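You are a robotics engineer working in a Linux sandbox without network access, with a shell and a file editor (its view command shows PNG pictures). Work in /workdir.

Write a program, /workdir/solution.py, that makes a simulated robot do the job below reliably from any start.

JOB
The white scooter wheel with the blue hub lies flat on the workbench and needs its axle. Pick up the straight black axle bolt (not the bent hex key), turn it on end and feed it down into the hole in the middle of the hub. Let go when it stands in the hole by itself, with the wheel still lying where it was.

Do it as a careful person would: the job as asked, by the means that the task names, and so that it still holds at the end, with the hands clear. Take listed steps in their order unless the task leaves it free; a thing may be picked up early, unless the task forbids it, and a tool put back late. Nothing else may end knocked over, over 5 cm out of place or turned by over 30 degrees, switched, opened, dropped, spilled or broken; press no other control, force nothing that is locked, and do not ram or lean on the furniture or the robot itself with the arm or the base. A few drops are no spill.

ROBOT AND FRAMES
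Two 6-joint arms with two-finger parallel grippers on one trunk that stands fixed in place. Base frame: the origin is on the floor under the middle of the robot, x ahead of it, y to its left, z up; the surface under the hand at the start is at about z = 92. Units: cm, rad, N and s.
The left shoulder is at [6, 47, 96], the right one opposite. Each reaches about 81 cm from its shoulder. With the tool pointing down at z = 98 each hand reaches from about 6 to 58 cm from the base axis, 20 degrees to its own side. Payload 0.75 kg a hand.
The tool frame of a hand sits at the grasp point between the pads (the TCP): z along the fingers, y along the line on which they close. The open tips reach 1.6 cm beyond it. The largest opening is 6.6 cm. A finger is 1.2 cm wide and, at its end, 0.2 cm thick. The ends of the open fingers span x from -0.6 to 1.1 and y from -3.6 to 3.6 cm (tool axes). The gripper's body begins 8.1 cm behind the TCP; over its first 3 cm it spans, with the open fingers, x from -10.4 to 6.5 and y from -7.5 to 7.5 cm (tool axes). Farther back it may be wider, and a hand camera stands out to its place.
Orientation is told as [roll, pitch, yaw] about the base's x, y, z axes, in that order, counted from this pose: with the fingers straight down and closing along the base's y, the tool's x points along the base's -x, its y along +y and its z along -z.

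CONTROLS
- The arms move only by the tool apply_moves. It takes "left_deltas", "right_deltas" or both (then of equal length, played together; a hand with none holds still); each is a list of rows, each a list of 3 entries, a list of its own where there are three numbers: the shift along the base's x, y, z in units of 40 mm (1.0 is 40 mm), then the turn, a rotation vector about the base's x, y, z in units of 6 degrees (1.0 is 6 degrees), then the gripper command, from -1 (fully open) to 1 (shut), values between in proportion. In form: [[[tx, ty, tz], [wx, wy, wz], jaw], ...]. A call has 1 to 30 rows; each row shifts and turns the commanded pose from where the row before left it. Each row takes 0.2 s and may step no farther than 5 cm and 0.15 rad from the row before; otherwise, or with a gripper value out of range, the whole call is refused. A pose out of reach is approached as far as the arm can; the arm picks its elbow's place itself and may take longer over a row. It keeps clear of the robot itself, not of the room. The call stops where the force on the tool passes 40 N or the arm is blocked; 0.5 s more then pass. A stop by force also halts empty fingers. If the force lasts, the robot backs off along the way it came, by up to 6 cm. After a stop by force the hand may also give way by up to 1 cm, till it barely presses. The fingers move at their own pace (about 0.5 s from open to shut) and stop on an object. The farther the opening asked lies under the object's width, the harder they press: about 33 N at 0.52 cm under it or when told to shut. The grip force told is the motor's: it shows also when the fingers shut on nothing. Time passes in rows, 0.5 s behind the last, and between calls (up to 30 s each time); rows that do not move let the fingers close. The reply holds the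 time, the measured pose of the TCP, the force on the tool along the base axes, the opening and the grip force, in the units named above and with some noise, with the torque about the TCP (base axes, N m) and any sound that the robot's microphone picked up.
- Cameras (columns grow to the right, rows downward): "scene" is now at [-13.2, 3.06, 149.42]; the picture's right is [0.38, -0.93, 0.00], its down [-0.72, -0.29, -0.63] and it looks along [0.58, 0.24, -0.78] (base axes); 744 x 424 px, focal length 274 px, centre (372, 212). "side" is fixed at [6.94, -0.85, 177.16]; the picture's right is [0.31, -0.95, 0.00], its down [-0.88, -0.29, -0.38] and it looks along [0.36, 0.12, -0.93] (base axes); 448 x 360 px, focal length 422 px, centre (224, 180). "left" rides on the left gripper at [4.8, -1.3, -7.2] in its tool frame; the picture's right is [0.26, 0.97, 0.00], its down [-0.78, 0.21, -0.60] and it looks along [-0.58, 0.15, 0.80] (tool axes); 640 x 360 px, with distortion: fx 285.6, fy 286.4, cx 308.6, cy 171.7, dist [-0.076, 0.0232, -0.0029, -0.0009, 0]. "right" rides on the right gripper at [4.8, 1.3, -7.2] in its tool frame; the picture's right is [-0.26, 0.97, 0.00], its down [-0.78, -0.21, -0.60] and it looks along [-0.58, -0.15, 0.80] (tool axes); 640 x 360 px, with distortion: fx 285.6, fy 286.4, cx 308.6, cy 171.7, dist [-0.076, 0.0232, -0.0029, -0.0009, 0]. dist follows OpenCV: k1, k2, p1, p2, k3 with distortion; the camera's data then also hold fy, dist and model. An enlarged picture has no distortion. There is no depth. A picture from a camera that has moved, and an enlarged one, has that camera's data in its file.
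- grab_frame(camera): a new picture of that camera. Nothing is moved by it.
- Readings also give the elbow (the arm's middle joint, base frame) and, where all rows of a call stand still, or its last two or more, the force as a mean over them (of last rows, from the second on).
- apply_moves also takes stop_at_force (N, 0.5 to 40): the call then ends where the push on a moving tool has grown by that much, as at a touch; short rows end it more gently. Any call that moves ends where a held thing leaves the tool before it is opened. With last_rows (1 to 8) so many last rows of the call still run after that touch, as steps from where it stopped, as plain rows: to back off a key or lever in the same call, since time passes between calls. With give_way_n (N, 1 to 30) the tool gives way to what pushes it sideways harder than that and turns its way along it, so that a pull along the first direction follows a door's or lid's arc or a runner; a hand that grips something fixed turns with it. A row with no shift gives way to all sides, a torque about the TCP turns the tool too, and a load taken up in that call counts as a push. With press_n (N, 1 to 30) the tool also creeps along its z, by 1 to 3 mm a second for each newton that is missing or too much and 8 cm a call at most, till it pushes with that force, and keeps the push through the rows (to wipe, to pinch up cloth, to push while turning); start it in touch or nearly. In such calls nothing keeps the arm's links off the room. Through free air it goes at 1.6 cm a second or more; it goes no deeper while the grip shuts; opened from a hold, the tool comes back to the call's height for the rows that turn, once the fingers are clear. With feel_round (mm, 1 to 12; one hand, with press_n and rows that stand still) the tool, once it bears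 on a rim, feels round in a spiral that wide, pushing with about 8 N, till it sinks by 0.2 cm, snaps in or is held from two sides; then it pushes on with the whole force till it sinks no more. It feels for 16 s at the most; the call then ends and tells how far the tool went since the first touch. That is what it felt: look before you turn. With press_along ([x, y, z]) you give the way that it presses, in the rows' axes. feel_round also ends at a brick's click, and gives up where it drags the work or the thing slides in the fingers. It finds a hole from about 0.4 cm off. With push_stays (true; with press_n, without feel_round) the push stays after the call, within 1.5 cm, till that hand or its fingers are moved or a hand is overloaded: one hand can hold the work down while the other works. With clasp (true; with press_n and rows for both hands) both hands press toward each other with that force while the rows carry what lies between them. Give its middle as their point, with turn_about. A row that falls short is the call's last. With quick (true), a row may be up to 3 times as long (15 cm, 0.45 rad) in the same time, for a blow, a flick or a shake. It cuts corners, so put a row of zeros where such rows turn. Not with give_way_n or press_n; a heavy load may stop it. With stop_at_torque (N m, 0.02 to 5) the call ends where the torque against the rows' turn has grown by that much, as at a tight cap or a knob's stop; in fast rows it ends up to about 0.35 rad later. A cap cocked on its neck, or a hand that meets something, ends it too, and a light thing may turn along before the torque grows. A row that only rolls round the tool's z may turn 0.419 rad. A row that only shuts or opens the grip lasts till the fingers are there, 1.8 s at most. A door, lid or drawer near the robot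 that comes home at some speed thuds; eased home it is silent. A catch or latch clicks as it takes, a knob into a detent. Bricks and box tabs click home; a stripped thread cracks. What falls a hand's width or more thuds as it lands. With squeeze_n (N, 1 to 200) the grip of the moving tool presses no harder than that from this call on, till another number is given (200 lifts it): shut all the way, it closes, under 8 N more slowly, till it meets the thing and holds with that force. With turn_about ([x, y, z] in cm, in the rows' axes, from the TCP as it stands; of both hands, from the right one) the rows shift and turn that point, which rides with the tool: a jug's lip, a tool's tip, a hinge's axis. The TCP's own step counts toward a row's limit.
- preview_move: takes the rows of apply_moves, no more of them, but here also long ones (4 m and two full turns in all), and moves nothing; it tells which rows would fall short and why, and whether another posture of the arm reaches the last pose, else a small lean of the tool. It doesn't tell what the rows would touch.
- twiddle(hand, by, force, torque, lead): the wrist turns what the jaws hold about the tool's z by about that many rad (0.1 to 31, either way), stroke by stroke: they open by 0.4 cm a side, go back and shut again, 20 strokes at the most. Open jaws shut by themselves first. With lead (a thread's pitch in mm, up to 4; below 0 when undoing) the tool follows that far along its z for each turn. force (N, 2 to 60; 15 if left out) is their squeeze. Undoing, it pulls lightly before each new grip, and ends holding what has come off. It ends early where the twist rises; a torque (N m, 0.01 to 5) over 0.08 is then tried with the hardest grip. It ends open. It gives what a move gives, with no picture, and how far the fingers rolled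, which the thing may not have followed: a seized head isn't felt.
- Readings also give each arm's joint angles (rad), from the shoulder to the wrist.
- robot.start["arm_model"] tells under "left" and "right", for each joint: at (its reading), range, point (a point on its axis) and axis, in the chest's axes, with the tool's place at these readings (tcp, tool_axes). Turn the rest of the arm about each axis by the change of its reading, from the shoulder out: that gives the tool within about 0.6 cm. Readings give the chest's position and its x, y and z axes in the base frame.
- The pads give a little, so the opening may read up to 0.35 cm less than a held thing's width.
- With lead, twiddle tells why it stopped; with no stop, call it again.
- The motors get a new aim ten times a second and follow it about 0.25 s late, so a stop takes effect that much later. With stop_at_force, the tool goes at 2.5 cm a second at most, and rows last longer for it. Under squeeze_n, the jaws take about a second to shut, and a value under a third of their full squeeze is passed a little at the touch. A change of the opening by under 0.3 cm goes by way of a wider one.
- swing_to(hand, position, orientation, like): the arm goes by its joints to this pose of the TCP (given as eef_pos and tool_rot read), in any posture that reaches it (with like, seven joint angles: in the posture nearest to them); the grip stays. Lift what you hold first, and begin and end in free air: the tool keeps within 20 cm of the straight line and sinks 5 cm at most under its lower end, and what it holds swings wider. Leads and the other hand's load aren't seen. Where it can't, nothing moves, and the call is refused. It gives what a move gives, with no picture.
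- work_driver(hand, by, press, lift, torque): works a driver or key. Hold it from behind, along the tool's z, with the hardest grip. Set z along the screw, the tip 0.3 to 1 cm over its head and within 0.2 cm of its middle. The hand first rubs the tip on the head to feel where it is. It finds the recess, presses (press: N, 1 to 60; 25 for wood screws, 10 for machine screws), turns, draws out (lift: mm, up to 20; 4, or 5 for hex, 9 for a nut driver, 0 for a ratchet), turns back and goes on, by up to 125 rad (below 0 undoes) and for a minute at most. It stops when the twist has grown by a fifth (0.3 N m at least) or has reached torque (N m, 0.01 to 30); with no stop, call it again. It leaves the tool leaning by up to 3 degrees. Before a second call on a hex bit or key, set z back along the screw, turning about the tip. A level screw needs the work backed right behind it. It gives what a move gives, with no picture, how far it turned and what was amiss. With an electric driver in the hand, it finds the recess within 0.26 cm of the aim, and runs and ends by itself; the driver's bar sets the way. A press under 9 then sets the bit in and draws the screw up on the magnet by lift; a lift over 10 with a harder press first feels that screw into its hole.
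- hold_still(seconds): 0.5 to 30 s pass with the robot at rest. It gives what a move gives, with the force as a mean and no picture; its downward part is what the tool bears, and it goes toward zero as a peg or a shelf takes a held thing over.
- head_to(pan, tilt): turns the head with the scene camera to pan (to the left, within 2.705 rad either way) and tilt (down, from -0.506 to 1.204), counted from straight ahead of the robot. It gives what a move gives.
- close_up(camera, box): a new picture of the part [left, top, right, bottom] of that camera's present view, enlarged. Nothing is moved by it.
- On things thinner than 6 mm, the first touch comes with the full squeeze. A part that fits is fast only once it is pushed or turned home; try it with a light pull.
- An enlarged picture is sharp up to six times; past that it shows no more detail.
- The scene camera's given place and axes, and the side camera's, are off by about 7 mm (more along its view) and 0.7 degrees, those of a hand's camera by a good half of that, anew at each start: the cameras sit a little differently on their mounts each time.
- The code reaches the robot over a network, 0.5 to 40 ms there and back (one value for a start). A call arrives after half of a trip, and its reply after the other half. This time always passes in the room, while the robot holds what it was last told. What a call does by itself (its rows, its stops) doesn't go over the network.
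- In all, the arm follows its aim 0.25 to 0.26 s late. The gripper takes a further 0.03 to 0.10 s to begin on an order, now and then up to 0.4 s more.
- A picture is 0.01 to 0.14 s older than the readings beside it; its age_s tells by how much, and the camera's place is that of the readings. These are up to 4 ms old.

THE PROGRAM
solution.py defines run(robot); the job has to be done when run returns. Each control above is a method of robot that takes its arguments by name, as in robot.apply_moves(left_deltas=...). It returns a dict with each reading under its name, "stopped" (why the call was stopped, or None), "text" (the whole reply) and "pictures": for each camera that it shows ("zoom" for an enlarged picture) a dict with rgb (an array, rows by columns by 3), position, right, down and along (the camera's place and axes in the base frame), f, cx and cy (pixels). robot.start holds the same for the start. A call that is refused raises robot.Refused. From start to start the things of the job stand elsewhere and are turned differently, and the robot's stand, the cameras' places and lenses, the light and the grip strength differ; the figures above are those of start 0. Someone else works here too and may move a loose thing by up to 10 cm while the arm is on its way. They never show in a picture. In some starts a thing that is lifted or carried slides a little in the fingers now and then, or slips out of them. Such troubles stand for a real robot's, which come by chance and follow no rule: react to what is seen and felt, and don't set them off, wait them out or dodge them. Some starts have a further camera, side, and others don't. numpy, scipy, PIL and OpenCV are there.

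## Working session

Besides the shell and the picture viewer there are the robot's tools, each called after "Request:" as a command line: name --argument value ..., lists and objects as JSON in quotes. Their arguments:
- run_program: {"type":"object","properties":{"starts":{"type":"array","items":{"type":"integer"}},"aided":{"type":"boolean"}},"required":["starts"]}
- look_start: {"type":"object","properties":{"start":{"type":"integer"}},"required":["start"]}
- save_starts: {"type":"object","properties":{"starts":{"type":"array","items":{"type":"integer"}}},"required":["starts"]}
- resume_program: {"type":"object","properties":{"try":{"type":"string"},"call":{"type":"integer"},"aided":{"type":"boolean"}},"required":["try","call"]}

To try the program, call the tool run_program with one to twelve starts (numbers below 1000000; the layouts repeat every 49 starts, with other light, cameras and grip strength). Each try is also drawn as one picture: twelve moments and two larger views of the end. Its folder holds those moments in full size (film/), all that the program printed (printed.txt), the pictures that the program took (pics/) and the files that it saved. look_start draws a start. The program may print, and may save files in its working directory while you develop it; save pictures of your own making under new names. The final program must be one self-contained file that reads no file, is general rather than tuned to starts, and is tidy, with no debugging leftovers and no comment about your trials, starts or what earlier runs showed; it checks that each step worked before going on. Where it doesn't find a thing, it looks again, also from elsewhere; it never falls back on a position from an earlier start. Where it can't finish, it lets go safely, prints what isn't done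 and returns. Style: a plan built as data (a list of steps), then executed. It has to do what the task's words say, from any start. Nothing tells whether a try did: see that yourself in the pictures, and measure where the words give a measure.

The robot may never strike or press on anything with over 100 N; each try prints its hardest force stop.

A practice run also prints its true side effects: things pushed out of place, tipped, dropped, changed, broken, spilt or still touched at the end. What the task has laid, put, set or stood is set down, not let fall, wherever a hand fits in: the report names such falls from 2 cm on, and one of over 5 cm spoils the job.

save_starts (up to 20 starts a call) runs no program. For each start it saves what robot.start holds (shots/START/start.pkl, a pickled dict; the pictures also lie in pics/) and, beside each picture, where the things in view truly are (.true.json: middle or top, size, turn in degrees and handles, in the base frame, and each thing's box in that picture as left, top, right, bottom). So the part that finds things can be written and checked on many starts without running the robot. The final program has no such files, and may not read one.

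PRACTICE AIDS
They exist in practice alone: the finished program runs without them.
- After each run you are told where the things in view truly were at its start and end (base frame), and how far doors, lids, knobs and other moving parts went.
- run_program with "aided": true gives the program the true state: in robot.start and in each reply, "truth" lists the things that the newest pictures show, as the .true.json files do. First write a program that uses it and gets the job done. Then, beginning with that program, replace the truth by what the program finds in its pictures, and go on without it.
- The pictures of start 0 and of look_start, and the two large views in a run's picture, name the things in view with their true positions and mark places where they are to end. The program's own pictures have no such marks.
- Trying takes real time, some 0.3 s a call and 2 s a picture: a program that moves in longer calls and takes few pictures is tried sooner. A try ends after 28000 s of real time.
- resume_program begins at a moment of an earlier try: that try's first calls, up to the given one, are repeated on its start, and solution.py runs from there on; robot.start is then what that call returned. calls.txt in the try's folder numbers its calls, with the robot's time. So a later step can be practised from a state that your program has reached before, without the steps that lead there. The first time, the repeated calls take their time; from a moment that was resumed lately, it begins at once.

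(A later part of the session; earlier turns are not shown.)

Request:
run_program --starts '[1,2,3,4,5,6,7,8]' --aided true

```text
start 1: the program ran to its end; ended at 71 s after 64 calls; force stops 0; side effects: none; picture: runs/009_start1/film.png
truly, at the start (base frame, cm): black axle bolt middle [39.0, 13.2, 92.6], turned -180.0 degrees; white scooter wheel middle [50.0, 17.0, 93.2], turned -90.0 degrees; red wheel bearing middle [56.5, 40.3, 92.3], turned -90.0 degrees; red wheel bearing middle [56.5, 43.9, 92.3], turned -90.0 degrees; heat gun switch middle [62.6, -45.2, 97.2], slid to -0.0 (shut 0.0, open 1.4); 5 mm hex key middle [57.0, 7.0, 92.2], turned -80.0 degrees; sponge middle [56.0, -22.0, 93.6]; heat gun middle [63.8, -38.5, 95.1], turned -90.0 degrees; heat gun cord middle [64.6, -62.2, 93.0]
truly, at the end (base frame, cm): black axle bolt middle [49.9, 16.9, 95.4], turned 79.0 degrees; white scooter wheel middle [50.0, 17.0, 93.2], turned -90.0 degrees; red wheel bearing middle [56.5, 40.3, 92.3], turned -90.0 degrees; red wheel bearing middle [56.5, 43.9, 92.3], turned -90.0 degrees; red wheel bearing middle [56.5, 47.5, 92.3], turned -90.0 degrees; parts scale tare button middle [55.4, 55.5, 93.9], slid to -0.0 (shut 0.0, open 0.2); sponge middle [56.0, -22.0, 93.6]; heat gun switch middle [62.6, -45.2, 97.2], slid to -0.0 (shut 0.0, open 1.4)
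truly, parts that move: heat gun switch slides from 0 (shut) to 14 (open) mm: -0 at the start, -0 to -0 on the way, -0 at the end; roller drum turns from 0 (shut) to 360 (open) degrees: -0.2 at the start, -0.2 to -0.2 on the way, -0.2 at the end; parts scale tare button slides from 0 (shut) to 2 (open) mm: -0 at the start, -0 to -0 on the way, -0 at the end

      . 51 left 1 P([50.16 18.   97.81] [-70.6  21.   -6.7]) aim- [ 0.45 -0.41  0.32] w 0.64 F [-12.6, 5.0, 0.6]
      . 52 left 1 P([50.2  17.91 97.67] [-70.1  20.9  -6.9]) aim- [ 0.11 -0.2  -0.23] w 0.64 F [2.8, 1.3, 5.9]
      . 53 left 1 P([50.11 17.96 97.69] [-70.4  20.7  -6.9]) aim- [ 0.11 -0.06 -0.44] w 0.64 F [0.1, -1.5, 6.2]
      . 54 left 1 P([50.16 17.93 97.69] [-71.   20.7  -6.6]) aim- [ 0.47 -0.06 -0.16] w 0.64 F [-13.8, 1.6, 4.3]
    55 register [50.43 16.55 92.  ] -> [50.47 16.55 92.  ] | true 
    56 register [50.43 16.55 92.  ] -> [49.11 13.99 92.  ] | true 
    56 fit_upright_bolt B(mid [50.4  16.45 95.44] tip [50.4  16.43 92.04] az -62.4 lean 0.3) -> B(mid [50.26 16.43 95.24] tip [50.19 16.38 91.84] az -147.7 lean 1.3) [0.48 0.44] | true (([49.8, 17.0, 95.4], 50.0, 88), [50.0, 17.0, 93.2])
[56 t=56.4] let_go left
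      . 57 left 3 P([50.21 17.95 97.56] [-71.1  20.8  -6.2]) aim- [ 0.42 -0.08 -0.03] w 1.56 F [-7.4, 1.3, 2.5]
      . 58 left 3 P([50.25 17.98 97.43] [-71.1  20.9  -6.4]) aim- [ 0.38 -0.11  0.1 ] w 6.59 F [-7.1, 0.3, 2.6]
      . 59 left 2 P([49.59 19.8  99.3 ] [-70.8  21.2  -6.6]) aim- [-0.05  0.09  1.52] w 6.59 F [14.7, -5.9, -5.0]
     go left P([49.6  19.87 99.43] [-71.1  20.9  -6.4]) miss [-0.01 -0.07 -0.13] [0.2 0.3 0.2] calls 1 w 6.59
      . 60 left 3 P([ 48.3   23.58 104.23] [-70.9  20.9  -6.6]) aim- [-0.2   0.1   1.49] w 6.59 F [13.9, -4.9, -3.9]
     go left P([ 48.3   23.58 104.3 ] [-70.8  21.2  -6.6]) miss [ 0.   -0.   -0.07] [-0.2 -0.   0. ] calls 1 w 6.59
[60 t=62.3] park left
      . 61 left 13 P([ 26.08  40.38 116.9 ] [ 0.1 87.  -1. ]) aim- [-0.45 -0.28  0.3 ] w 6.59 F [3.1, -0.5, -6.8]
     go left P([ 26.  40. 116.] [-0. 90.  0.]) miss [0.08 0.38 0.9 ] [-1.  -3.   0.1] calls 1 w 6.59
[61 t=65.5] check_standing right
    62 register [50.43 16.55 92.  ] -> [50.47 16.57 92.  ] | true 
    63 register [50.43 16.55 92.  ] -> [49.32 13.57 92.  ] | true 
    63 fit_upright_bolt B(mid [50.43 16.55 95.4 ] tip [50.43 16.55 92.  ] az -180.0 lean 0.0) -> B(mid [50.29 16.41 95.32] tip [50.3  16.37 91.92] az -82.1 lean 0.6) [0.66 0.69] | true (([49.9, 16.9, 95.4], 79.0, 88), [50.0, 17.0, 93.2])
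[63 t=65.5] park right
      . 64 right 18 P([ 26.   -39.82 117.45] [-0.4 87.7  0. ]) aim- [-0.45 -0.5   0.1 ] w 6.61 F [8.9, 4.7, 7.8]
     go right P([ 26. -40. 116.] [-0. 90.  0.]) miss [0.   0.18 1.45] [-0.  -2.3 -0.4] calls 1 w 6.61
The bolt stands in the hub.
end 64 71.1 (([49.9, 16.9, 95.4], 79.0, 88), [50.0, 17.0, 93.2])

start 2: the program ran to its end; ended at 103 s after 86 calls; force stops 0; side effects: none; picture: runs/009_start2/film.png
truly, at the start (base frame, cm): black axle bolt middle [44.5, -1.9, 92.6], turned -52.0 degrees; white scooter wheel middle [55.0, 2.0, 93.2], turned -90.0 degrees; red wheel bearing middle [61.5, 25.3, 92.3], turned -90.0 degrees; red wheel bearing middle [61.5, 28.9, 92.3], turned -90.0 degrees; 5 mm hex key middle [62.0, -8.0, 92.2], turned -80.0 degrees; red wheel bearing middle [61.5, 32.5, 92.3], turned -90.0 degrees; parts scale tare button middle [60.4, 40.5, 93.9], slid to -0.0 (shut 0.0, open 0.2); sanding block middle [65.0, -23.0, 93.5], turned -5.0 degrees
truly, at the end (base frame, cm): black axle bolt middle [55.1, 1.9, 95.4], turned 127.0 degrees; white scooter wheel middle [55.0, 2.0, 93.2], turned -90.0 degrees; parts scale tare button middle [60.4, 40.5, 93.9], slid to -0.0 (shut 0.0, open 0.2); sponge middle [61.0, -37.0, 93.6]; red wheel bearing middle [61.5, 32.5, 92.3], turned -90.0 degrees; ultrasonic bath power button middle [58.7, 60.5, 94.6], slid to -0.0 (shut 0.0, open 0.2); red wheel bearing middle [61.5, 28.9, 92.3], turned -90.0 degrees
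truly, parts that move: parts scale tare button slides from 0 (shut) to 2 (open) mm: -0 at the start, -0 to -0 on the way, -0 at the end; ultrasonic bath power button slides from 0 (shut) to 2 (open) mm: -0 at the start, -0 to -0 on the way, -0 at the end; roller drum turns from 0 (shut) to 360 (open) degrees: -0.2 at the start, -0.2 to -0.2 on the way, -0.2 at the end
 left 1 P([54.49  2.65 97.53] [-82.9  29.8   1. ]) aim- [ 0.13 -0.32 -0.05] w 0.69 F [4.0, -2.2, 4.4]
      . 74 left 1 P([54.42  2.61 97.06] [-82.6  29.6   0.8]) aim- [ 0.19 -0.31  0.22] w 0.69 F [7.5, -2.5, 4.4]
      . 75 left 1 P([54.39  2.62 97.01] [-82.7  29.5   0.8]) aim- [ 0.27 -0.31  0.06] w 0.69 F [7.3, -2.5, 5.4]
      . 76 left 1 P([54.55  2.54 97.09] [-82.7  29.3   1.1]) aim- [ 0.4  -0.36  0.35] w 0.69 F [-21.7, 11.6, -0.7]
    77 register [54.69  2.65 92.  ] -> [54.7   2.65 92.  ] | true 
    78 register [54.69  2.65 92.  ] -> [56.7   4.03 92.  ] | true 
    78 fit_upright_bolt B(mid [54.77  2.57 95.7 ] tip [54.77  2.55 92.3 ] az -59.3 lean 0.3) -> B(mid [54.79  2.49 95.68] tip [54.8   2.45 92.28] az -73.2 lean 0.8) [0.49 0.44] | true (([55.1, 1.9, 95.8], 145.0, 89), [55.0, 2.0, 93.2])
[78 t=86.4] let_go left
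      . 79 left 3 P([54.57  2.52 97.11] [-82.7  29.2   1.2]) aim- [ 0.38 -0.34  0.33] w 1.55 F [-3.1, 2.2, -1.3]
      . 80 left 3 P([54.58  2.52 97.13] [-82.8  29.3   1.2]) aim- [ 0.37 -0.34  0.31] w 6.54 F [-4.1, 2.8, -0.6]
      . 81 left 2 P([54.23  4.42 98.47] [-83.1  29.5   0.9]) aim- [ 0.   -0.04  2.59] w 6.54 F [23.2, -13.9, -2.4]
     go left P([54.33  4.5  99.13] [-82.8  29.3   1.2]) miss [-0.1  -0.08 -0.66] [ 0.1  0.3 -0.3] calls 1 w 6.54
      . 82 left 3 P([ 53.82   8.25 103.75] [-82.9  29.5   0.8]) aim- [-0.26  0.18  2.17] w 6.54 F [21.8, -11.9, -0.1]
     go left P([ 53.73   8.39 103.47] [-83.1  29.5   0.9]) miss [ 0.09 -0.14  0.28] [-0.   0.1  0.2] calls 1 w 6.54
[82 t=93.6] park left
      . 83 left 18 P([ 25.81  40.16 116.86] [-0.9 86.8 -1.6]) aim- [-0.46 -0.02 -0.31] w 6.54 F [9.5, -3.8, 8.7]
     go left P([ 26.  40. 116.] [-0. 90.  0.]) miss [-0.19  0.16  0.86] [-1.6 -3.2 -0.9] calls 1 w 6.54
[83 t=97.7] check_standing right
    84 register [54.69  2.65 92.  ] -> [54.69  2.66 92.  ] | true 
    85 register [54.69  2.65 92.  ] -> [56.72  4.09 92.  ] | true 
    85 fit_upright_bolt B(mid [54.69  2.65 95.4 ] tip [54.69  2.65 92.  ] az -180.0 lean 0.0) -> B(mid [54.81  2.44 95.33] tip [54.81  2.42 91.93] az -98.8 lean 0.3) [0.71 0.71] | true (([55.1, 1.9, 95.4], 127.0, 88), [55.0, 2.0, 93.2])
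[85 t=97.7] park right
      . 86 right 17 P([ 25.8  -40.39 116.73] [ 0.8 86.3  1.1]) aim- [-0.38  0.01 -0.53] w 6.62 F [7.6, 3.5, 8.2]
     go right P([ 26. -40. 116.] [-0. 90.  0.]) miss [-0.2  -0.39  0.73] [ 1.1 -3.7  0.7] calls 1 w 6.62
The bolt stands in the hub.
end 86 102.6 (([55.1, 1.9, 95.4], 127.0, 88), [55.0, 2.0, 93.2])

start 3: the program ran to its end; ended at 101 s after 85 calls; force stops 0; side effects: none; picture: runs/009_start3/film.png
truly, at the start (base frame, cm): black axle bolt middle [49.8, -3.8, 92.6], turned 52.0 degrees; white scooter wheel middle [55.0, 22.0, 93.2], turned -90.0 degrees; 5 mm hex key middle [62.0, 12.0, 92.2], turned -80.0 degrees; sponge middle [61.0, -17.0, 93.6]; sanding block middle [65.0, -3.0, 93.5], turned -5.0 degrees
truly, at the end (base frame, cm): black axle bolt middle [54.9, 21.9, 95.4], turned 80.0 degrees; white scooter wheel middle [55.0, 22.0, 93.2], turned -90.0 degrees; red wheel bearing middle [61.5, 45.3, 92.3], turned -90.0 degrees; red wheel bearing middle [61.5, 48.9, 92.3], turned -90.0 degrees; red wheel bearing middle [61.5, 52.5, 92.3], turned -90.0 degrees
truly, parts that move: roller drum turns from 0 (shut) to 360 (open) degrees: -0.2 at the start, -0.2 to -0.2 on the way, -0.2 at the end; parts scale tare button slides from 0 (shut) to 2 (open) mm: -0 at the start, -0 to -0 on the way, -0 at the end
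72 left 1 P([55.67 24.05 98.85] [-67.4  27.8  -2.5]) aim- [ 0.11 -0.22 -0.39] w 0.67 F [5.4, 0.4, 5.7]
      . 73 left 1 P([55.66 24.02 98.63] [-67.7  27.9  -2.7]) aim- [-0.1  -0.42 -0.34] w 0.67 F [2.5, -0.3, 5.8]
      . 74 left 1 P([55.59 23.93 98.55] [-67.7  27.2  -2.6]) aim- [ 0.02 -0.37 -0.5 ] w 0.67 F [3.6, -0.6, 6.0]
      . 75 left 1 P([55.63 23.88 98.53] [-67.5  27.1  -2.5]) aim- [-0.06 -0.34 -0.75] w 0.67 F [7.0, 1.8, 9.1]
    76 register [53.58 20.26 92.  ] -> [53.57 20.26 92.  ] | true 
    77 register [53.58 20.26 92.  ] -> [54.   20.55 92.  ] | true 
    77 fit_upright_bolt B(mid [53.66 20.22 95.18] tip [53.67 20.2  91.78] az -53.0 lean 0.4) -> B(mid [53.57 20.18 95.23] tip [53.62 19.97 91.84] az -76.8 lean 3.6) [0.47 0.42] | true (([55.0, 22.0, 95.4], -170.0, 91), [55.0, 22.0, 93.2])
[77 t=86.2] let_go left
      . 78 left 3 P([55.5  23.78 98.3 ] [-67.9  27.6  -2.3]) aim- [ 0.07 -0.24 -0.52] w 1.58 F [1.5, 0.0, 5.2]
      . 79 left 3 P([55.45 23.8  98.14] [-67.9  27.8  -2.4]) aim- [ 0.12 -0.26 -0.36] w 6.56 F [1.3, 0.8, 4.6]
      . 80 left 2 P([ 54.89  25.5  100.27] [-67.9  27.5  -2.4]) aim- [-0.28 -0.02  1.4 ] w 6.56 F [17.6, -3.8, -3.6]
     go left P([ 54.7   25.65 100.14] [-67.9  27.8  -2.4]) miss [ 0.19 -0.15  0.13] [-0.3 -0.1 -0. ] calls 1 w 6.56
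      . 81 left 3 P([ 53.38  29.16 105.25] [-68.   27.2  -2.6]) aim- [-0.14 -0.04  1.85] w 6.56 F [-1.5, -1.3, -9.8]
     go left P([ 53.38  29.21 105.27] [-67.9  27.5  -2.4]) miss [-0.   -0.05 -0.02] [-0.3  0.1 -0.1] calls 1 w 6.56
[81 t=92.2] park left
      . 82 left 13 P([ 25.93  40.05 116.73] [-0.9 87.3 -1.3]) aim- [-0.37 -0.13  0.11] w 6.56 F [1.1, 1.0, -9.7]
     go left P([ 26.  40. 116.] [-0. 90.  0.]) miss [-0.07  0.05  0.73] [-1.3 -2.7 -0.8] calls 1 w 6.56
[82 t=95.3] check_standing right
    83 register [53.58 20.26 92.  ] -> [53.56 20.26 92.  ] | true 
    84 register [53.58 20.26 92.  ] -> [54.03 20.41 92.  ] | true 
    84 fit_upright_bolt B(mid [53.58 20.26 95.4 ] tip [53.58 20.26 92.  ] az -180.0 lean 0.0) -> B(mid [53.49 20.06 95.32] tip [53.5  20.03 91.92] az -72.9 lean 0.6) [0.65 0.67] | true (([54.9, 21.9, 95.4], 80.0, 88), [55.0, 22.0, 93.2])
[84 t=95.3] park right
      . 85 right 18 P([ 25.52 -40.47 116.65] [ 0.9 86.5  1. ]) aim- [-0.25  0.03 -0.69] w 6.6 F [9.0, 3.5, 9.5]
     go right P([ 26. -40. 116.] [-0. 90.  0.]) miss [-0.48 -0.47  0.65] [ 1.  -3.5  0.9] calls 1 w 6.6
The bolt stands in the hub.
end 85 100.8 (([54.9, 21.9, 95.4], 80.0, 88), [55.0, 22.0, 93.2])

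start 4: the program ran to its end; ended at 108 s after 93 calls; force stops 0; side effects: none; picture: runs/009_start4/film.png
truly, at the start (base frame, cm): black axle bolt middle [51.8, -10.4, 92.6], turned -41.0 degrees; white scooter wheel middle [55.0, 2.0, 93.2], turned -90.0 degrees; red wheel bearing middle [61.5, 25.3, 92.3], turned -90.0 degrees; red wheel bearing middle [61.5, 28.9, 92.3], turned -90.0 degrees; red wheel bearing middle [61.5, 32.5, 92.3], turned -90.0 degrees
truly, at the end (base frame, cm): black axle bolt middle [55.1, 1.9, 95.4], turned 66.0 degrees; white scooter wheel middle [54.9, 2.1, 93.2], turned -91.0 degrees; parts scale tare button middle [60.4, 40.5, 93.9], slid to -0.0 (shut 0.0, open 0.2); sponge middle [61.0, -37.0, 93.6]; red wheel bearing middle [61.5, 32.5, 92.3], turned -90.0 degrees; ultrasonic bath power button middle [58.7, 60.5, 94.6], slid to -0.0 (shut 0.0, open 0.2); red wheel bearing middle [61.5, 28.9, 92.3], turned -90.0 degrees
truly, parts that move: parts scale tare button slides from 0 (shut) to 2 (open) mm: -0 at the start, -0 to -0 on the way, -0 at the end; ultrasonic bath power button slides from 0 (shut) to 2 (open) mm: -0 at the start, -0 to -0 on the way, -0 at the end; roller drum turns from 0 (shut) to 360 (open) degrees: -0.2 at the start, -0.2 to -0.2 on the way, -0.2 at the end
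  . 80 left 1 P([54.63  2.78 96.65] [-83.1  24.8   2.8]) aim- [ 0.28 -0.22 -0.39] w 0.66 F [3.1, -0.9, 5.3]
      . 81 left 1 P([54.71  2.86 96.41] [-82.9  25.2   2.9]) aim- [ 0.22 -0.19 -0.41] w 0.66 F [3.6, -2.1, 5.5]
      . 82 left 1 P([54.74  2.87 96.39] [-82.6  25.2   2.6]) aim- [ 0.15 -0.23 -0.53] w 0.66 F [-1.2, 2.0, 6.2]
      . 83 left 1 P([54.76  2.85 96.38] [-82.5  25.    2.4]) aim- [ 0.05 -0.22 -0.73] w 0.66 F [6.9, -3.3, 7.5]
    84 register [53.5   2.49 92.  ] -> [53.51  2.51 92.  ] | true 
    85 register [53.5   2.49 92.  ] -> [54.89  2.88 92.  ] | true 
    85 fit_upright_bolt B(mid [53.59  2.47 95.13] tip [53.57  2.46 91.73] az -145.0 lean 0.4) -> B(mid [53.57  2.4  95.34] tip [53.61  2.35 91.94] az -50.6 lean 1.1) [0.5  0.42] | true (([55.1, 2.0, 95.4], 67.0, 89), [55.0, 2.0, 93.2])
[85 t=93.0] let_go left
      . 86 left 3 P([54.68  2.99 95.87] [-82.6  25.3   2.8]) aim- [ 0.13 -0.36 -0.22] w 1.55 F [0.3, 1.1, 3.7]
      . 87 left 3 P([54.67  2.99 95.83] [-82.5  25.3   2.8]) aim- [ 0.14 -0.36 -0.18] w 6.53 F [0.4, 0.6, 3.3]
      . 88 left 2 P([54.31  4.67 97.45] [-83.2  25.5   2.5]) aim- [ 0.01 -0.01  2.41] w 6.53 F [21.2, -12.3, -5.3]
     go left P([54.41  4.97 97.83] [-82.5  25.3   2.8]) miss [-0.1  -0.3  -0.38] [ 0.1  0.3 -0.7] calls 1 w 6.53
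      . 89 left 3 P([ 53.89   8.54 102.64] [-83.   25.2   2.6]) aim- [-0.27  0.13  2.1 ] w 6.53 F [21.0, -9.9, -2.8]
     go left P([ 53.79   8.64 102.45] [-83.2  25.5   2.5]) miss [ 0.1  -0.1   0.19] [-0.3 -0.2  0.1] calls 1 w 6.53
[89 t=98.9] park left
      . 90 left 18 P([ 25.83  39.99 116.82] [-1.6 87.  -2. ]) aim- [-0.49 -0.03 -0.43] w 6.53 F [10.2, -3.7, 10.0]
     go left P([ 26.  40. 116.] [-0. 90.  0.]) miss [-0.17 -0.01  0.82] [-2.  -3.  -1.5] calls 1 w 6.53
[90 t=103.0] check_standing right
    91 register [53.5   2.49 92.  ] -> [53.41  2.55 92.  ] | true 
    92 register [53.5   2.49 92.  ] -> [54.79  3.02 92.  ] | true 
    92 fit_upright_bolt B(mid [53.5   2.49 95.4 ] tip [53.5   2.49 92.  ] az -180.0 lean 0.0) -> B(mid [53.63  2.28 95.37] tip [53.64  2.29 91.97] az 39.1 lean 0.2) [0.72 0.67] | true (([55.1, 1.9, 95.4], 66.0, 88), [54.9, 2.1, 93.2])
[92 t=103.0] park right
      . 93 right 17 P([ 25.87 -39.99 117.19] [-0.2 88.4 -0.6]) aim- [-0.61 -0.3  -0.11] w 6.59 F [9.1, 4.6, 10.0]
     go right P([ 26. -40. 116.] [-0. 90.  0.]) miss [-0.13  0.01  1.19] [-0.6 -1.6 -0.2] calls 1 w 6.59
The bolt stands in the hub.
end 93 107.9 (([55.1, 1.9, 95.4], 66.0, 88), [54.9, 2.1, 93.2])

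start 5: the program ran to its end; ended at 62 s after 55 calls; force stops 0; side effects: axle is still touched; picture: runs/009_start5/film.png
truly, at the start (base frame, cm): black axle bolt middle [42.6, -4.4, 92.6], turned 33.0 degrees; white scooter wheel middle [50.0, 12.0, 93.2], turned -90.0 degrees; 5 mm hex key middle [57.0, 2.0, 92.2], turned -80.0 degrees; sanding block middle [60.0, -13.0, 93.5], turned -5.0 degrees; sponge middle [56.0, -27.0, 93.6]; red wheel bearing middle [56.5, 35.3, 92.3], turned -90.0 degrees; red wheel bearing middle [56.5, 38.9, 92.3], turned -90.0 degrees
truly, at the end (base frame, cm): black axle bolt middle [49.9, 12.0, 97.6], turned -30.0 degrees; white scooter wheel middle [50.0, 12.0, 93.2], turned -90.0 degrees; 5 mm hex key middle [57.0, 2.0, 92.2], turned -80.0 degrees; rubber tape roller middle [76.7, 14.7, 93.5], turned -90.0 degrees; red wheel bearing middle [56.5, 35.3, 92.3], turned -90.0 degrees; sanding block middle [60.0, -13.0, 93.5], turned -5.0 degrees; red wheel bearing middle [56.5, 38.9, 92.3], turned -90.0 degrees; smooth steel rod middle [78.0, 5.5, 92.4], turned -10.0 degrees; round steel file middle [77.0, -1.5, 92.4], turned -18.0 degrees; red wheel bearing middle [56.5, 42.5, 92.3], turned -90.0 degrees; roller drum middle [86.5, 16.0, 93.8], turned to -0.2 degrees (shut 0.0, open 360.0); parts scale tare button middle [55.4, 50.5, 93.9], slid to -0.0 (shut 0.0, open 0.2); sponge middle [56.0, -27.0, 93.6]
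truly, parts that move: parts scale tare button slides from 0 (shut) to 2 (open) mm: -0 at the start, -0 to -0 on the way, -0 at the end; heat gun switch slides from 0 (shut) to 14 (open) mm: -0 at the start, -0 to -0 on the way, -0 at the end; roller drum turns from 0 (shut) to 360 (open) degrees: -0.2 at the start, -0.2 to -0.2 on the way, -0.2 at the end
.18 92.  ] | true 
    43 register [48.67 12.17 92.  ] -> [50.27 10.78 92.  ] | true 
    43 fit_upright_bolt B(mid [48.74 12.23 98.78] tip [48.74 12.24 95.38] az 71.4 lean 0.2) -> B(mid [48.99 12.12 98.71] tip [48.98 12.08 95.31] az -106.7 lean 0.7) [0.66 0.57] | true (([50.3, 11.9, 98.8], -109.0, 88), [50.0, 12.0, 93.2])
      . 44 right 1 P([ 50.35  10.15 102.08] [71.8 21.8  0.6]) aim- [-0.32 -0.01  3.02] w 0.59 F [22.8, 20.6, -2.6]
     go right P([ 50.38  10.18 102.09] [71.4 21.6  0.9]) miss [-0.03 -0.03 -0.01] [-0.2 -0.2  0.4] calls 1 w 0.59
    45 register [48.67 12.17 92.  ] -> [48.7  12.18 92.  ] | true 
    46 register [48.67 12.17 92.  ] -> [50.27 10.78 92.  ] | true 
    46 fit_upright_bolt B(mid [48.64 12.11 98.67] tip [48.65 12.1  95.27] az -55.3 lean 0.3) -> B(mid [48.55 12.16 98.59] tip [48.47 12.16 95.19] az -175.5 lean 1.4) [0.66 0.6 ] | true (([49.8, 11.9, 98.8], -109.0, 89), [50.0, 12.0, 93.2])
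[46 t=51.8] feed right left 1.25
      . 47 right 1 P([ 50.35  10.15 101.04] [71.5 21.5 -0.6]) aim- [-0.27 -0.03  3.08] w 0.59 F [21.8, 20.2, -2.9]
     go right P([ 50.37  10.14 101.13] [71.3 21.3 -0.7]) miss [-0.02  0.01 -0.09] [-0.2  0.1  0.2] calls 1 w 0.59
      . 48 right 1 P([ 50.28  10.13 100.92] [71.4 21.4 -0.5]) aim- [-0.17 -0.03  2.98] w 0.59 F [21.7, 20.5, -3.5]
      . 49 right 1 P([ 50.32  10.14 100.6 ] [71.1 21.  -0.5]) aim- [0.04 0.13 0.51] w 0.59 F [9.4, 8.2, 2.4]
      . 50 right 1 P([ 50.22  10.08 100.5 ] [71.5 21.4 -0.9]) aim- [0.17 0.33 0.97] w 0.59 F [-14.3, -13.6, -1.0]
      . 51 right 1 P([ 50.18  10.21 100.73] [71.8 20.8 -0.7]) aim- [0.35 0.28 0.57] w 0.59 F [-14.8, -14.1, 1.9]
      . 52 right 1 P([ 50.33  10.16 100.65] [71.3 21.1 -0.6]) aim- [0.4  0.25 0.43] w 0.59 F [-18.3, -17.2, 0.0]
    53 register [48.67 12.17 92.  ] -> [48.71 12.18 92.  ] | true 
    54 register [48.67 12.17 92.  ] -> [50.27 10.77 92.  ] | true 
    54 fit_upright_bolt B(mid [48.64 12.2  97.12] tip [48.64 12.21 93.72] az 83.4 lean 0.2) -> B(mid [48.51 12.34 97.35] tip [48.57 12.39 93.95] az 39.2 lean 1.4) [0.6  0.57] | true (([49.8, 12.0, 97.5], -34.0, 90), [50.0, 12.0, 93.2])
SETBACK: the bolt has not gone down into the hole.
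[54 t=57.3] park left
      . 55 left 15 P([ 26.21  39.95 116.43] [-0.9 87.6 -1.3]) aim- [-0.41 -0.1   0.29] w 6.61 F [1.8, -0.2, -9.8]
     go left P([ 26.  40. 116.] [-0. 90.  0.]) miss [ 0.21 -0.05  0.43] [-1.3 -2.4 -0.8] calls 1 w 6.61
GIVING UP, holding
end 55 62.2 (([49.9, 12.0, 97.6], -30.0, 90), [50.0, 12.0, 93.2])

start 6: the program ran to its end; ended at 61 s after 54 calls; force stops 0; side effects: none; picture: runs/009_start6/film.png
truly, at the start (base frame, cm): black axle bolt middle [40.6, -26.1, 92.6], turned -59.0 degrees; white scooter wheel middle [50.0, -3.0, 93.2], turned -90.0 degrees; ultrasonic bath power button middle [53.7, 55.5, 94.6], slid to -0.0 (shut 0.0, open 0.2); ultrasonic bath timer knob middle [53.1, 61.6, 95.2], turned to 0.0 degrees (shut 0.0, open 270.0); parts scale tare button middle [55.4, 35.5, 93.9], slid to -0.0 (shut 0.0, open 0.2); bath lid middle [62.7, 65.0, 111.6], turned -90.0 degrees; parts scale middle [64.0, 41.0, 92.9], turned -90.0 degrees; ultrasonic bath middle [62.7, 65.0, 101.0], turned -90.0 degrees; red wheel bearing middle [56.5, 27.5, 92.3], turned -90.0 degrees; red wheel bearing middle [56.5, 23.9, 92.3], turned -90.0 degrees; 5 mm hex key middle [57.0, -13.0, 92.2], turned -80.0 degrees; red wheel bearing middle [56.5, 20.3, 92.3], turned -90.0 degrees; sanding block middle [60.0, -28.0, 93.5], turned -5.0 degrees; sponge middle [56.0, -42.0, 93.6]
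truly, at the end (base frame, cm): black axle bolt middle [50.1, -3.1, 95.4], turned -104.0 degrees; white scooter wheel middle [50.0, -3.0, 93.2], turned -90.0 degrees; parts scale tare button middle [55.4, 35.5, 93.9], slid to -0.0 (shut 0.0, open 0.2); sponge middle [56.0, -42.0, 93.6]; red wheel bearing middle [56.5, 27.5, 92.3], turned -90.0 degrees; red wheel bearing middle [56.5, 23.9, 92.3], turned -90.0 degrees; sanding block middle [60.0, -28.0, 93.5], turned -5.0 degrees; red wheel bearing middle [56.5, 20.3, 92.3], turned -90.0 degrees; bath lid middle [62.7, 65.0, 111.6], turned -90.0 degrees; parts scale middle [64.0, 41.0, 92.9], turned -90.0 degrees
truly, parts that move: ultrasonic bath power button slides from 0 (shut) to 2 (open) mm: -0 at the start, -0 to -0 on the way, -0 at the end; ultrasonic bath timer knob turns from 0 (shut) to 270 (open) degrees: 0 at the start, 0 to 0 on the way, 0 at the end; parts scale tare button slides from 0 (shut) to 2 (open) mm: -0 at the start, -0 to -0 on the way, -0 at the end; roller drum turns from 0 (shut) to 360 (open) degrees: -0.2 at the start, -0.2 to -0.2 on the way, -0.2 at the end
F [3.3, 2.7, 6.1]
      . 41 right 1 P([49.84 -4.2  97.77] [82.1 32.3 -2.5]) aim- [ 0.2   0.08 -0.05] w 0.59 F [4.7, 3.1, 6.0]
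      . 42 right 1 P([49.75 -4.21 97.62] [82.3 32.2 -2.7]) aim- [ 0.19  0.17 -0.1 ] w 0.59 F [4.2, 1.9, 6.0]
      . 43 right 1 P([49.94 -4.12 97.62] [82.  32.2 -2.3]) aim- [0.25 0.33 0.25] w 0.59 F [-16.8, -10.5, 0.6]
      . 44 right 1 P([49.92 -4.07 97.61] [82.3 32.  -2.8]) aim- [-0.17  0.11 -0.5 ] w 0.59 F [11.0, 5.5, 8.5]
    45 register [49.22 -2.93 92.  ] -> [49.22 -2.94 92.  ] | true 
    46 register [49.22 -2.93 92.  ] -> [49.47 -6.12 92.  ] | true 
    46 fit_upright_bolt B(mid [49.41 -2.86 95.38] tip [49.43 -2.84 91.98] az 42.2 lean 0.5) -> B(mid [49.37 -2.95 95.24] tip [49.24 -2.97 91.85] az -172.5 lean 2.2) [0.5  0.51] | true (([50.1, -3.1, 95.4], -92.0, 89), [50.0, -3.0, 93.2])
[46 t=46.4] let_go right
      . 47 right 3 P([49.76 -4.15 97.22] [82.5 32.2 -2.7]) aim- [-0.01  0.19 -0.11] w 1.58 F [1.8, 1.8, 4.8]
      . 48 right 3 P([49.74 -4.16 97.12] [82.6 32.4 -2.6]) aim- [ 0.01  0.2  -0.01] w 6.59 F [2.5, 2.0, 5.0]
      . 49 right 2 P([49.24 -5.99 99.  ] [83.2 32.8 -2.3]) aim- [-0.02 -0.05  2.13] w 6.59 F [17.5, 11.7, -2.1]
     go right P([49.48 -6.14 99.12] [82.6 32.4 -2.6]) miss [-0.24  0.15 -0.12] [-0.4  0.4  0.6] calls 1 w 6.59
      . 50 right 3 P([ 48.9   -9.73 104.11] [83.2 32.4 -2.5]) aim- [-0.36 -0.32  1.91] w 6.59 F [17.8, 10.3, 0.3]
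     go right P([ 48.72  -9.96 104.  ] [83.2 32.8 -2.3]) miss [0.18 0.23 0.11] [ 0.4 -0.3  0.1] calls 1 w 6.59
[50 t=52.6] park right
      . 51 right 16 P([ 25.68 -40.   116.62] [ 0.2 86.8  1.2]) aim- [-0.35 -0.25 -0.13] w 6.59 F [8.2, 4.3, 9.7]
     go right P([ 26. -40. 116.] [-0. 90.  0.]) miss [-0.32  0.    0.62] [ 1.2 -3.2  0.2] calls 1 w 6.59
[51 t=56.3] check_standing left
    52 register [49.22 -2.93 92.  ] -> [49.21 -2.94 92.  ] | true 
    53 register [49.22 -2.93 92.  ] -> [49.5  -5.99 92.  ] | true 
    53 fit_upright_bolt B(mid [49.22 -2.93 95.4 ] tip [49.22 -2.93 92.  ] az -180.0 lean 0.0) -> B(mid [49.36 -2.95 95.35] tip [49.36 -2.96 91.95] az -97.1 lean 0.2) [0.7  0.71] | true (([50.1, -3.1, 95.4], -104.0, 88), [50.0, -3.0, 93.2])
[53 t=56.3] park left
      . 54 left 17 P([ 25.93  40.08 117.13] [-0.3 87.5 -0.2]) aim- [-0.44  0.2  -0.22] w 6.62 F [8.6, -3.5, 9.8]
     go left P([ 26.  40. 116.] [-0. 90.  0.]) miss [-0.07  0.08  1.13] [-0.2 -2.5 -0.3] calls 1 w 6.62
The bolt stands in the hub.
end 54 61.3 (([50.1, -3.1, 95.4], -104.0, 88), [50.0, -3.0, 93.2])

start 7: the program ran to its end; ended at 70 s after 58 calls; force stops 0; side effects: none; picture: runs/009_start7/film.png
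truly, at the start (base frame, cm): black axle bolt middle [40.4, 2.4, 92.6], turned -19.0 degrees; white scooter wheel middle [55.0, 12.0, 93.2], turned -90.0 degrees; 5 mm hex key middle [62.0, 2.0, 92.2], turned -80.0 degrees; red wheel bearing middle [61.5, 35.3, 92.3], turned -90.0 degrees; sanding block middle [65.0, -13.0, 93.5], turned -5.0 degrees; sponge middle [61.0, -27.0, 93.6]; red wheel bearing middle [61.5, 38.9, 92.3], turned -90.0 degrees; red wheel bearing middle [61.5, 42.5, 92.3], turned -90.0 degrees
truly, at the end (base frame, cm): black axle bolt middle [55.1, 11.9, 95.4], turned 166.0 degrees; white scooter wheel middle [55.0, 12.0, 93.2], turned -90.0 degrees; parts scale tare button middle [60.4, 50.5, 93.9], slid to -0.0 (shut 0.0, open 0.2); red wheel bearing middle [61.5, 38.9, 92.3], turned -90.0 degrees; red wheel bearing middle [61.5, 42.5, 92.3], turned -90.0 degrees; red wheel bearing middle [61.5, 35.3, 92.3], turned -90.0 degrees; sponge middle [61.0, -27.0, 93.6]
truly, parts that move: parts scale tare button slides from 0 (shut) to 2 (open) mm: -0 at the start, -0 to -0 on the way, -0 at the end; roller drum turns from 0 (shut) to 360 (open) degrees: -0.2 at the start, -0.2 to -0.2 on the way, -0.2 at the end
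. 45 left 1 P([54.03 12.13 96.34] [-75.3  30.3  -0.5]) aim- [ 0.23 -0.25 -0.13] w 0.55 F [-0.8, 2.0, 4.1]
      . 46 left 1 P([54.1  12.07 96.13] [-75.   29.9  -1. ]) aim- [ 0.11 -0.16 -0.12] w 0.55 F [-0.5, 0.2, 3.7]
      . 47 left 1 P([54.09 12.08 96.09] [-75.   29.7  -1. ]) aim- [ 0.   -0.09 -0.28] w 0.55 F [4.8, -2.4, 5.5]
      . 48 left 1 P([54.07 12.07 96.08] [-75.2  29.6  -0.7]) aim- [-0.1   0.02 -0.53] w 0.55 F [14.0, -5.4, 7.9]
    49 register [54.74 11.35 92.  ] -> [54.76 11.35 92.  ] | true 
    50 register [54.74 11.35 92.  ] -> [54.25 11.34 92.  ] | true 
    50 fit_upright_bolt B(mid [54.83 11.27 95.41] tip [54.84 11.24 92.01] az -68.7 lean 0.5) -> B(mid [54.95 11.28 95.51] tip [55.03 11.25 92.11] az -21.3 lean 1.6) [0.49 0.3 ] | true (([55.2, 12.0, 95.4], -177.0, 87), [55.0, 12.0, 93.2])
[50 t=55.0] let_go left
      . 51 left 3 P([53.86 12.29 95.59] [-75.6  31.   -0.6]) aim- [ 0.11 -0.2  -0.04] w 1.53 F [-2.9, 1.1, 3.0]
      . 52 left 3 P([53.82 12.23 95.5 ] [-75.8  30.9  -0.6]) aim- [ 0.15 -0.14  0.05] w 6.61 F [3.0, -0.8, 3.5]
      . 53 left 2 P([53.46 14.18 97.61] [-75.8  30.5  -0.6]) aim- [-0.12 -0.03  1.97] w 6.61 F [17.2, -8.5, -3.5]
     go left P([53.33 14.17 97.5 ] [-75.8  30.9  -0.6]) miss [0.13 0.01 0.11] [-0.4 -0.   0. ] calls 1 w 6.61
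      . 54 left 3 P([ 52.37  17.99 102.85] [-75.7  30.2  -0.7]) aim- [-0.17  0.07  1.61] w 6.61 F [15.5, -6.2, -1.4]
     go left P([ 52.48  18.06 102.61] [-75.8  30.5  -0.6]) miss [-0.11 -0.07  0.24] [-0.4 -0.   0.1] calls 1 w 6.61
[54 t=60.9] park left
      . 55 left 15 P([ 26.02  40.27 116.85] [-0.4 87.3 -1. ]) aim- [-0.36 -0.23  0.21] w 6.61 F [0.8, 0.3, -9.3]
     go left P([ 26.  40. 116.] [-0. 90.  0.]) miss [0.02 0.27 0.85] [-1.  -2.7 -0.4] calls 1 w 6.61
[55 t=64.5] check_standing right
    56 register [54.74 11.35 92.  ] -> [54.75 11.35 92.  ] | true 
    57 register [54.74 11.35 92.  ] -> [54.24 11.31 92.  ] | true 
    57 fit_upright_bolt B(mid [54.74 11.35 95.4 ] tip [54.74 11.35 92.  ] az -180.0 lean 0.0) -> B(mid [54.91 11.27 95.38] tip [54.91 11.24 91.98] az -75.2 lean 0.5) [0.67 0.68] | true (([55.1, 11.9, 95.4], 166.0, 88), [55.0, 12.0, 93.2])
[57 t=64.5] park right
      . 58 right 19 P([ 25.52 -40.49 116.2 ] [ 0.6 86.6  1. ]) aim- [-0.43 -0.05 -0.54] w 6.59 F [10.4, 4.6, 10.2]
     go right P([ 26. -40. 116.] [-0. 90.  0.]) miss [-0.48 -0.49  0.2 ] [ 1.  -3.4  0.6] calls 1 w 6.59
The bolt stands in the hub.
end 58 69.8 (([55.1, 11.9, 95.4], 166.0, 88), [55.0, 12.0, 93.2])

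start 8: the program ran to its end; ended at 100 s after 88 calls; force stops 0; side effects: none; picture: runs/009_start8/film.png
truly, at the start (base frame, cm): black axle bolt middle [31.8, 1.3, 92.6], turned 166.0 degrees; white scooter wheel middle [50.0, 12.0, 93.2], turned -90.0 degrees; 5 mm hex key middle [57.0, 2.0, 92.2], turned -80.0 degrees; red wheel bearing middle [56.5, 35.3, 92.3], turned -90.0 degrees; sanding block middle [60.0, -13.0, 93.5], turned -5.0 degrees; red wheel bearing middle [56.5, 38.9, 92.3], turned -90.0 degrees; sponge middle [56.0, -27.0, 93.6]; red wheel bearing middle [56.5, 42.5, 92.3], turned -90.0 degrees
truly, at the end (base frame, cm): black axle bolt middle [50.0, 12.0, 95.4], turned 136.0 degrees; white scooter wheel middle [50.0, 12.0, 93.2], turned -90.0 degrees; parts scale tare button middle [55.4, 50.5, 93.9], slid to -0.0 (shut 0.0, open 0.2); red wheel bearing middle [56.5, 38.9, 92.3], turned -90.0 degrees; red wheel bearing middle [56.5, 42.5, 92.3], turned -90.0 degrees; red wheel bearing middle [56.5, 35.3, 92.3], turned -90.0 degrees; sponge middle [56.0, -27.0, 93.6]; heat gun switch middle [62.6, -50.2, 97.2], slid to -0.0 (shut 0.0, open 1.4)
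truly, parts that move: parts scale tare button slides from 0 (shut) to 2 (open) mm: -0 at the start, -0 to -0 on the way, -0 at the end; heat gun switch slides from 0 (shut) to 14 (open) mm: -0 at the start, -0 to -0 on the way, -0 at the end; roller drum turns from 0 (shut) to 360 (open) degrees: -0.2 at the start, -0.2 to -0.2 on the way, -0.2 at the end
   . 75 left 1 P([49.66 13.02 97.8 ] [-74.9  26.8   0.4]) aim- [-0.04 -0.24 -0.2 ] w 0.63 F [1.6, -1.6, 5.4]
      . 76 left 1 P([49.65 13.05 97.44] [-74.6  26.9  -0.1]) aim- [ 0.19 -0.17 -0.09] w 0.63 F [-2.1, 0.3, 4.2]
      . 77 left 1 P([49.77 13.07 97.39] [-74.4  26.5   0.5]) aim- [ 0.17 -0.19 -0.25] w 0.63 F [1.3, 0.2, 4.9]
      . 78 left 1 P([49.79 13.04 97.38] [-74.7  26.2   0.9]) aim- [-0.02 -0.25 -0.4 ] w 0.63 F [-3.9, 1.8, 5.1]
    79 register [51.07 11.47 92.  ] -> [51.07 11.48 92.  ] | true 
    80 register [51.07 11.47 92.  ] -> [50.47 13.88 92.  ] | true 
    80 fit_upright_bolt B(mid [51.13 11.45 95.25] tip [51.16 11.44 91.85] az -29.3 lean 0.6) -> B(mid [51.1  11.42 95.31] tip [51.06 11.39 91.91] az -147.9 lean 0.7) [0.44 0.43] | true (([50.0, 12.0, 95.4], 122.0, 89), [50.0, 12.0, 93.2])
[80 t=84.1] let_go left
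      . 81 left 3 P([49.81 13.03 97.42] [-74.7  26.1   0.6]) aim- [-0.04 -0.24 -0.44] w 1.58 F [-0.9, -0.9, 1.0]
      . 82 left 3 P([49.79 13.05 97.35] [-74.7  26.3   0.8]) aim- [-0.02 -0.26 -0.37] w 6.6 F [2.0, 1.1, -0.1]
      . 83 left 2 P([49.21 14.71 99.57] [-75.2  26.4   0.9]) aim- [-0.09  0.08  1.25] w 6.6 F [13.8, -6.8, -3.5]
     go left P([49.26 14.98 99.35] [-74.7  26.3   0.8]) miss [-0.05 -0.27  0.22] [ 0.1 -0.1 -0.5] calls 1 w 6.6
      . 84 left 3 P([ 48.04  18.41 104.58] [-75.2  26.1   1. ]) aim- [-0.08  0.2   1.2 ] w 6.6 F [13.3, -5.3, -2.1]
     go left P([ 48.16  18.57 104.57] [-75.2  26.4   0.9]) miss [-0.12 -0.16  0.01] [-0.3 -0.1 -0. ] calls 1 w 6.6
[84 t=90.9] park left
      . 85 left 14 P([ 26.14  39.93 116.61] [-1.2 87.4 -1.9]) aim- [-0.42 -0.14  0.19] w 6.6 F [2.4, 0.6, -7.5]
     go left P([ 26.  40. 116.] [-0. 90.  0.]) miss [ 0.14 -0.07  0.61] [-1.9 -2.6 -1.1] calls 1 w 6.6
[85 t=94.2] check_standing right
    86 register [51.07 11.47 92.  ] -> [51.05 11.48 92.  ] | true 
    87 register [51.07 11.47 92.  ] -> [50.46 13.88 92.  ] | true 
    87 fit_upright_bolt B(mid [51.07 11.47 95.4 ] tip [51.07 11.47 92.  ] az -180.0 lean 0.0) -> B(mid [51.12 11.39 95.37] tip [51.13 11.38 91.97] az -74.5 lean 0.2) [0.69 0.69] | true (([50.0, 12.0, 95.4], 136.0, 88), [50.0, 12.0, 93.2])
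[87 t=94.2] park right
      . 88 right 19 P([ 25.71 -40.52 116.79] [ 0.6 86.9  1.2]) aim- [-0.13  0.26 -0.47] w 6.58 F [8.3, 4.4, 10.2]
     go right P([ 26. -40. 116.] [-0. 90.  0.]) miss [-0.29 -0.52  0.79] [ 1.2 -3.1  0.5] calls 1 w 6.58
The bolt stands in the hub.
end 88 99.7 (([50.0, 12.0, 95.4], 136.0, 88), [50.0, 12.0, 93.2])
```

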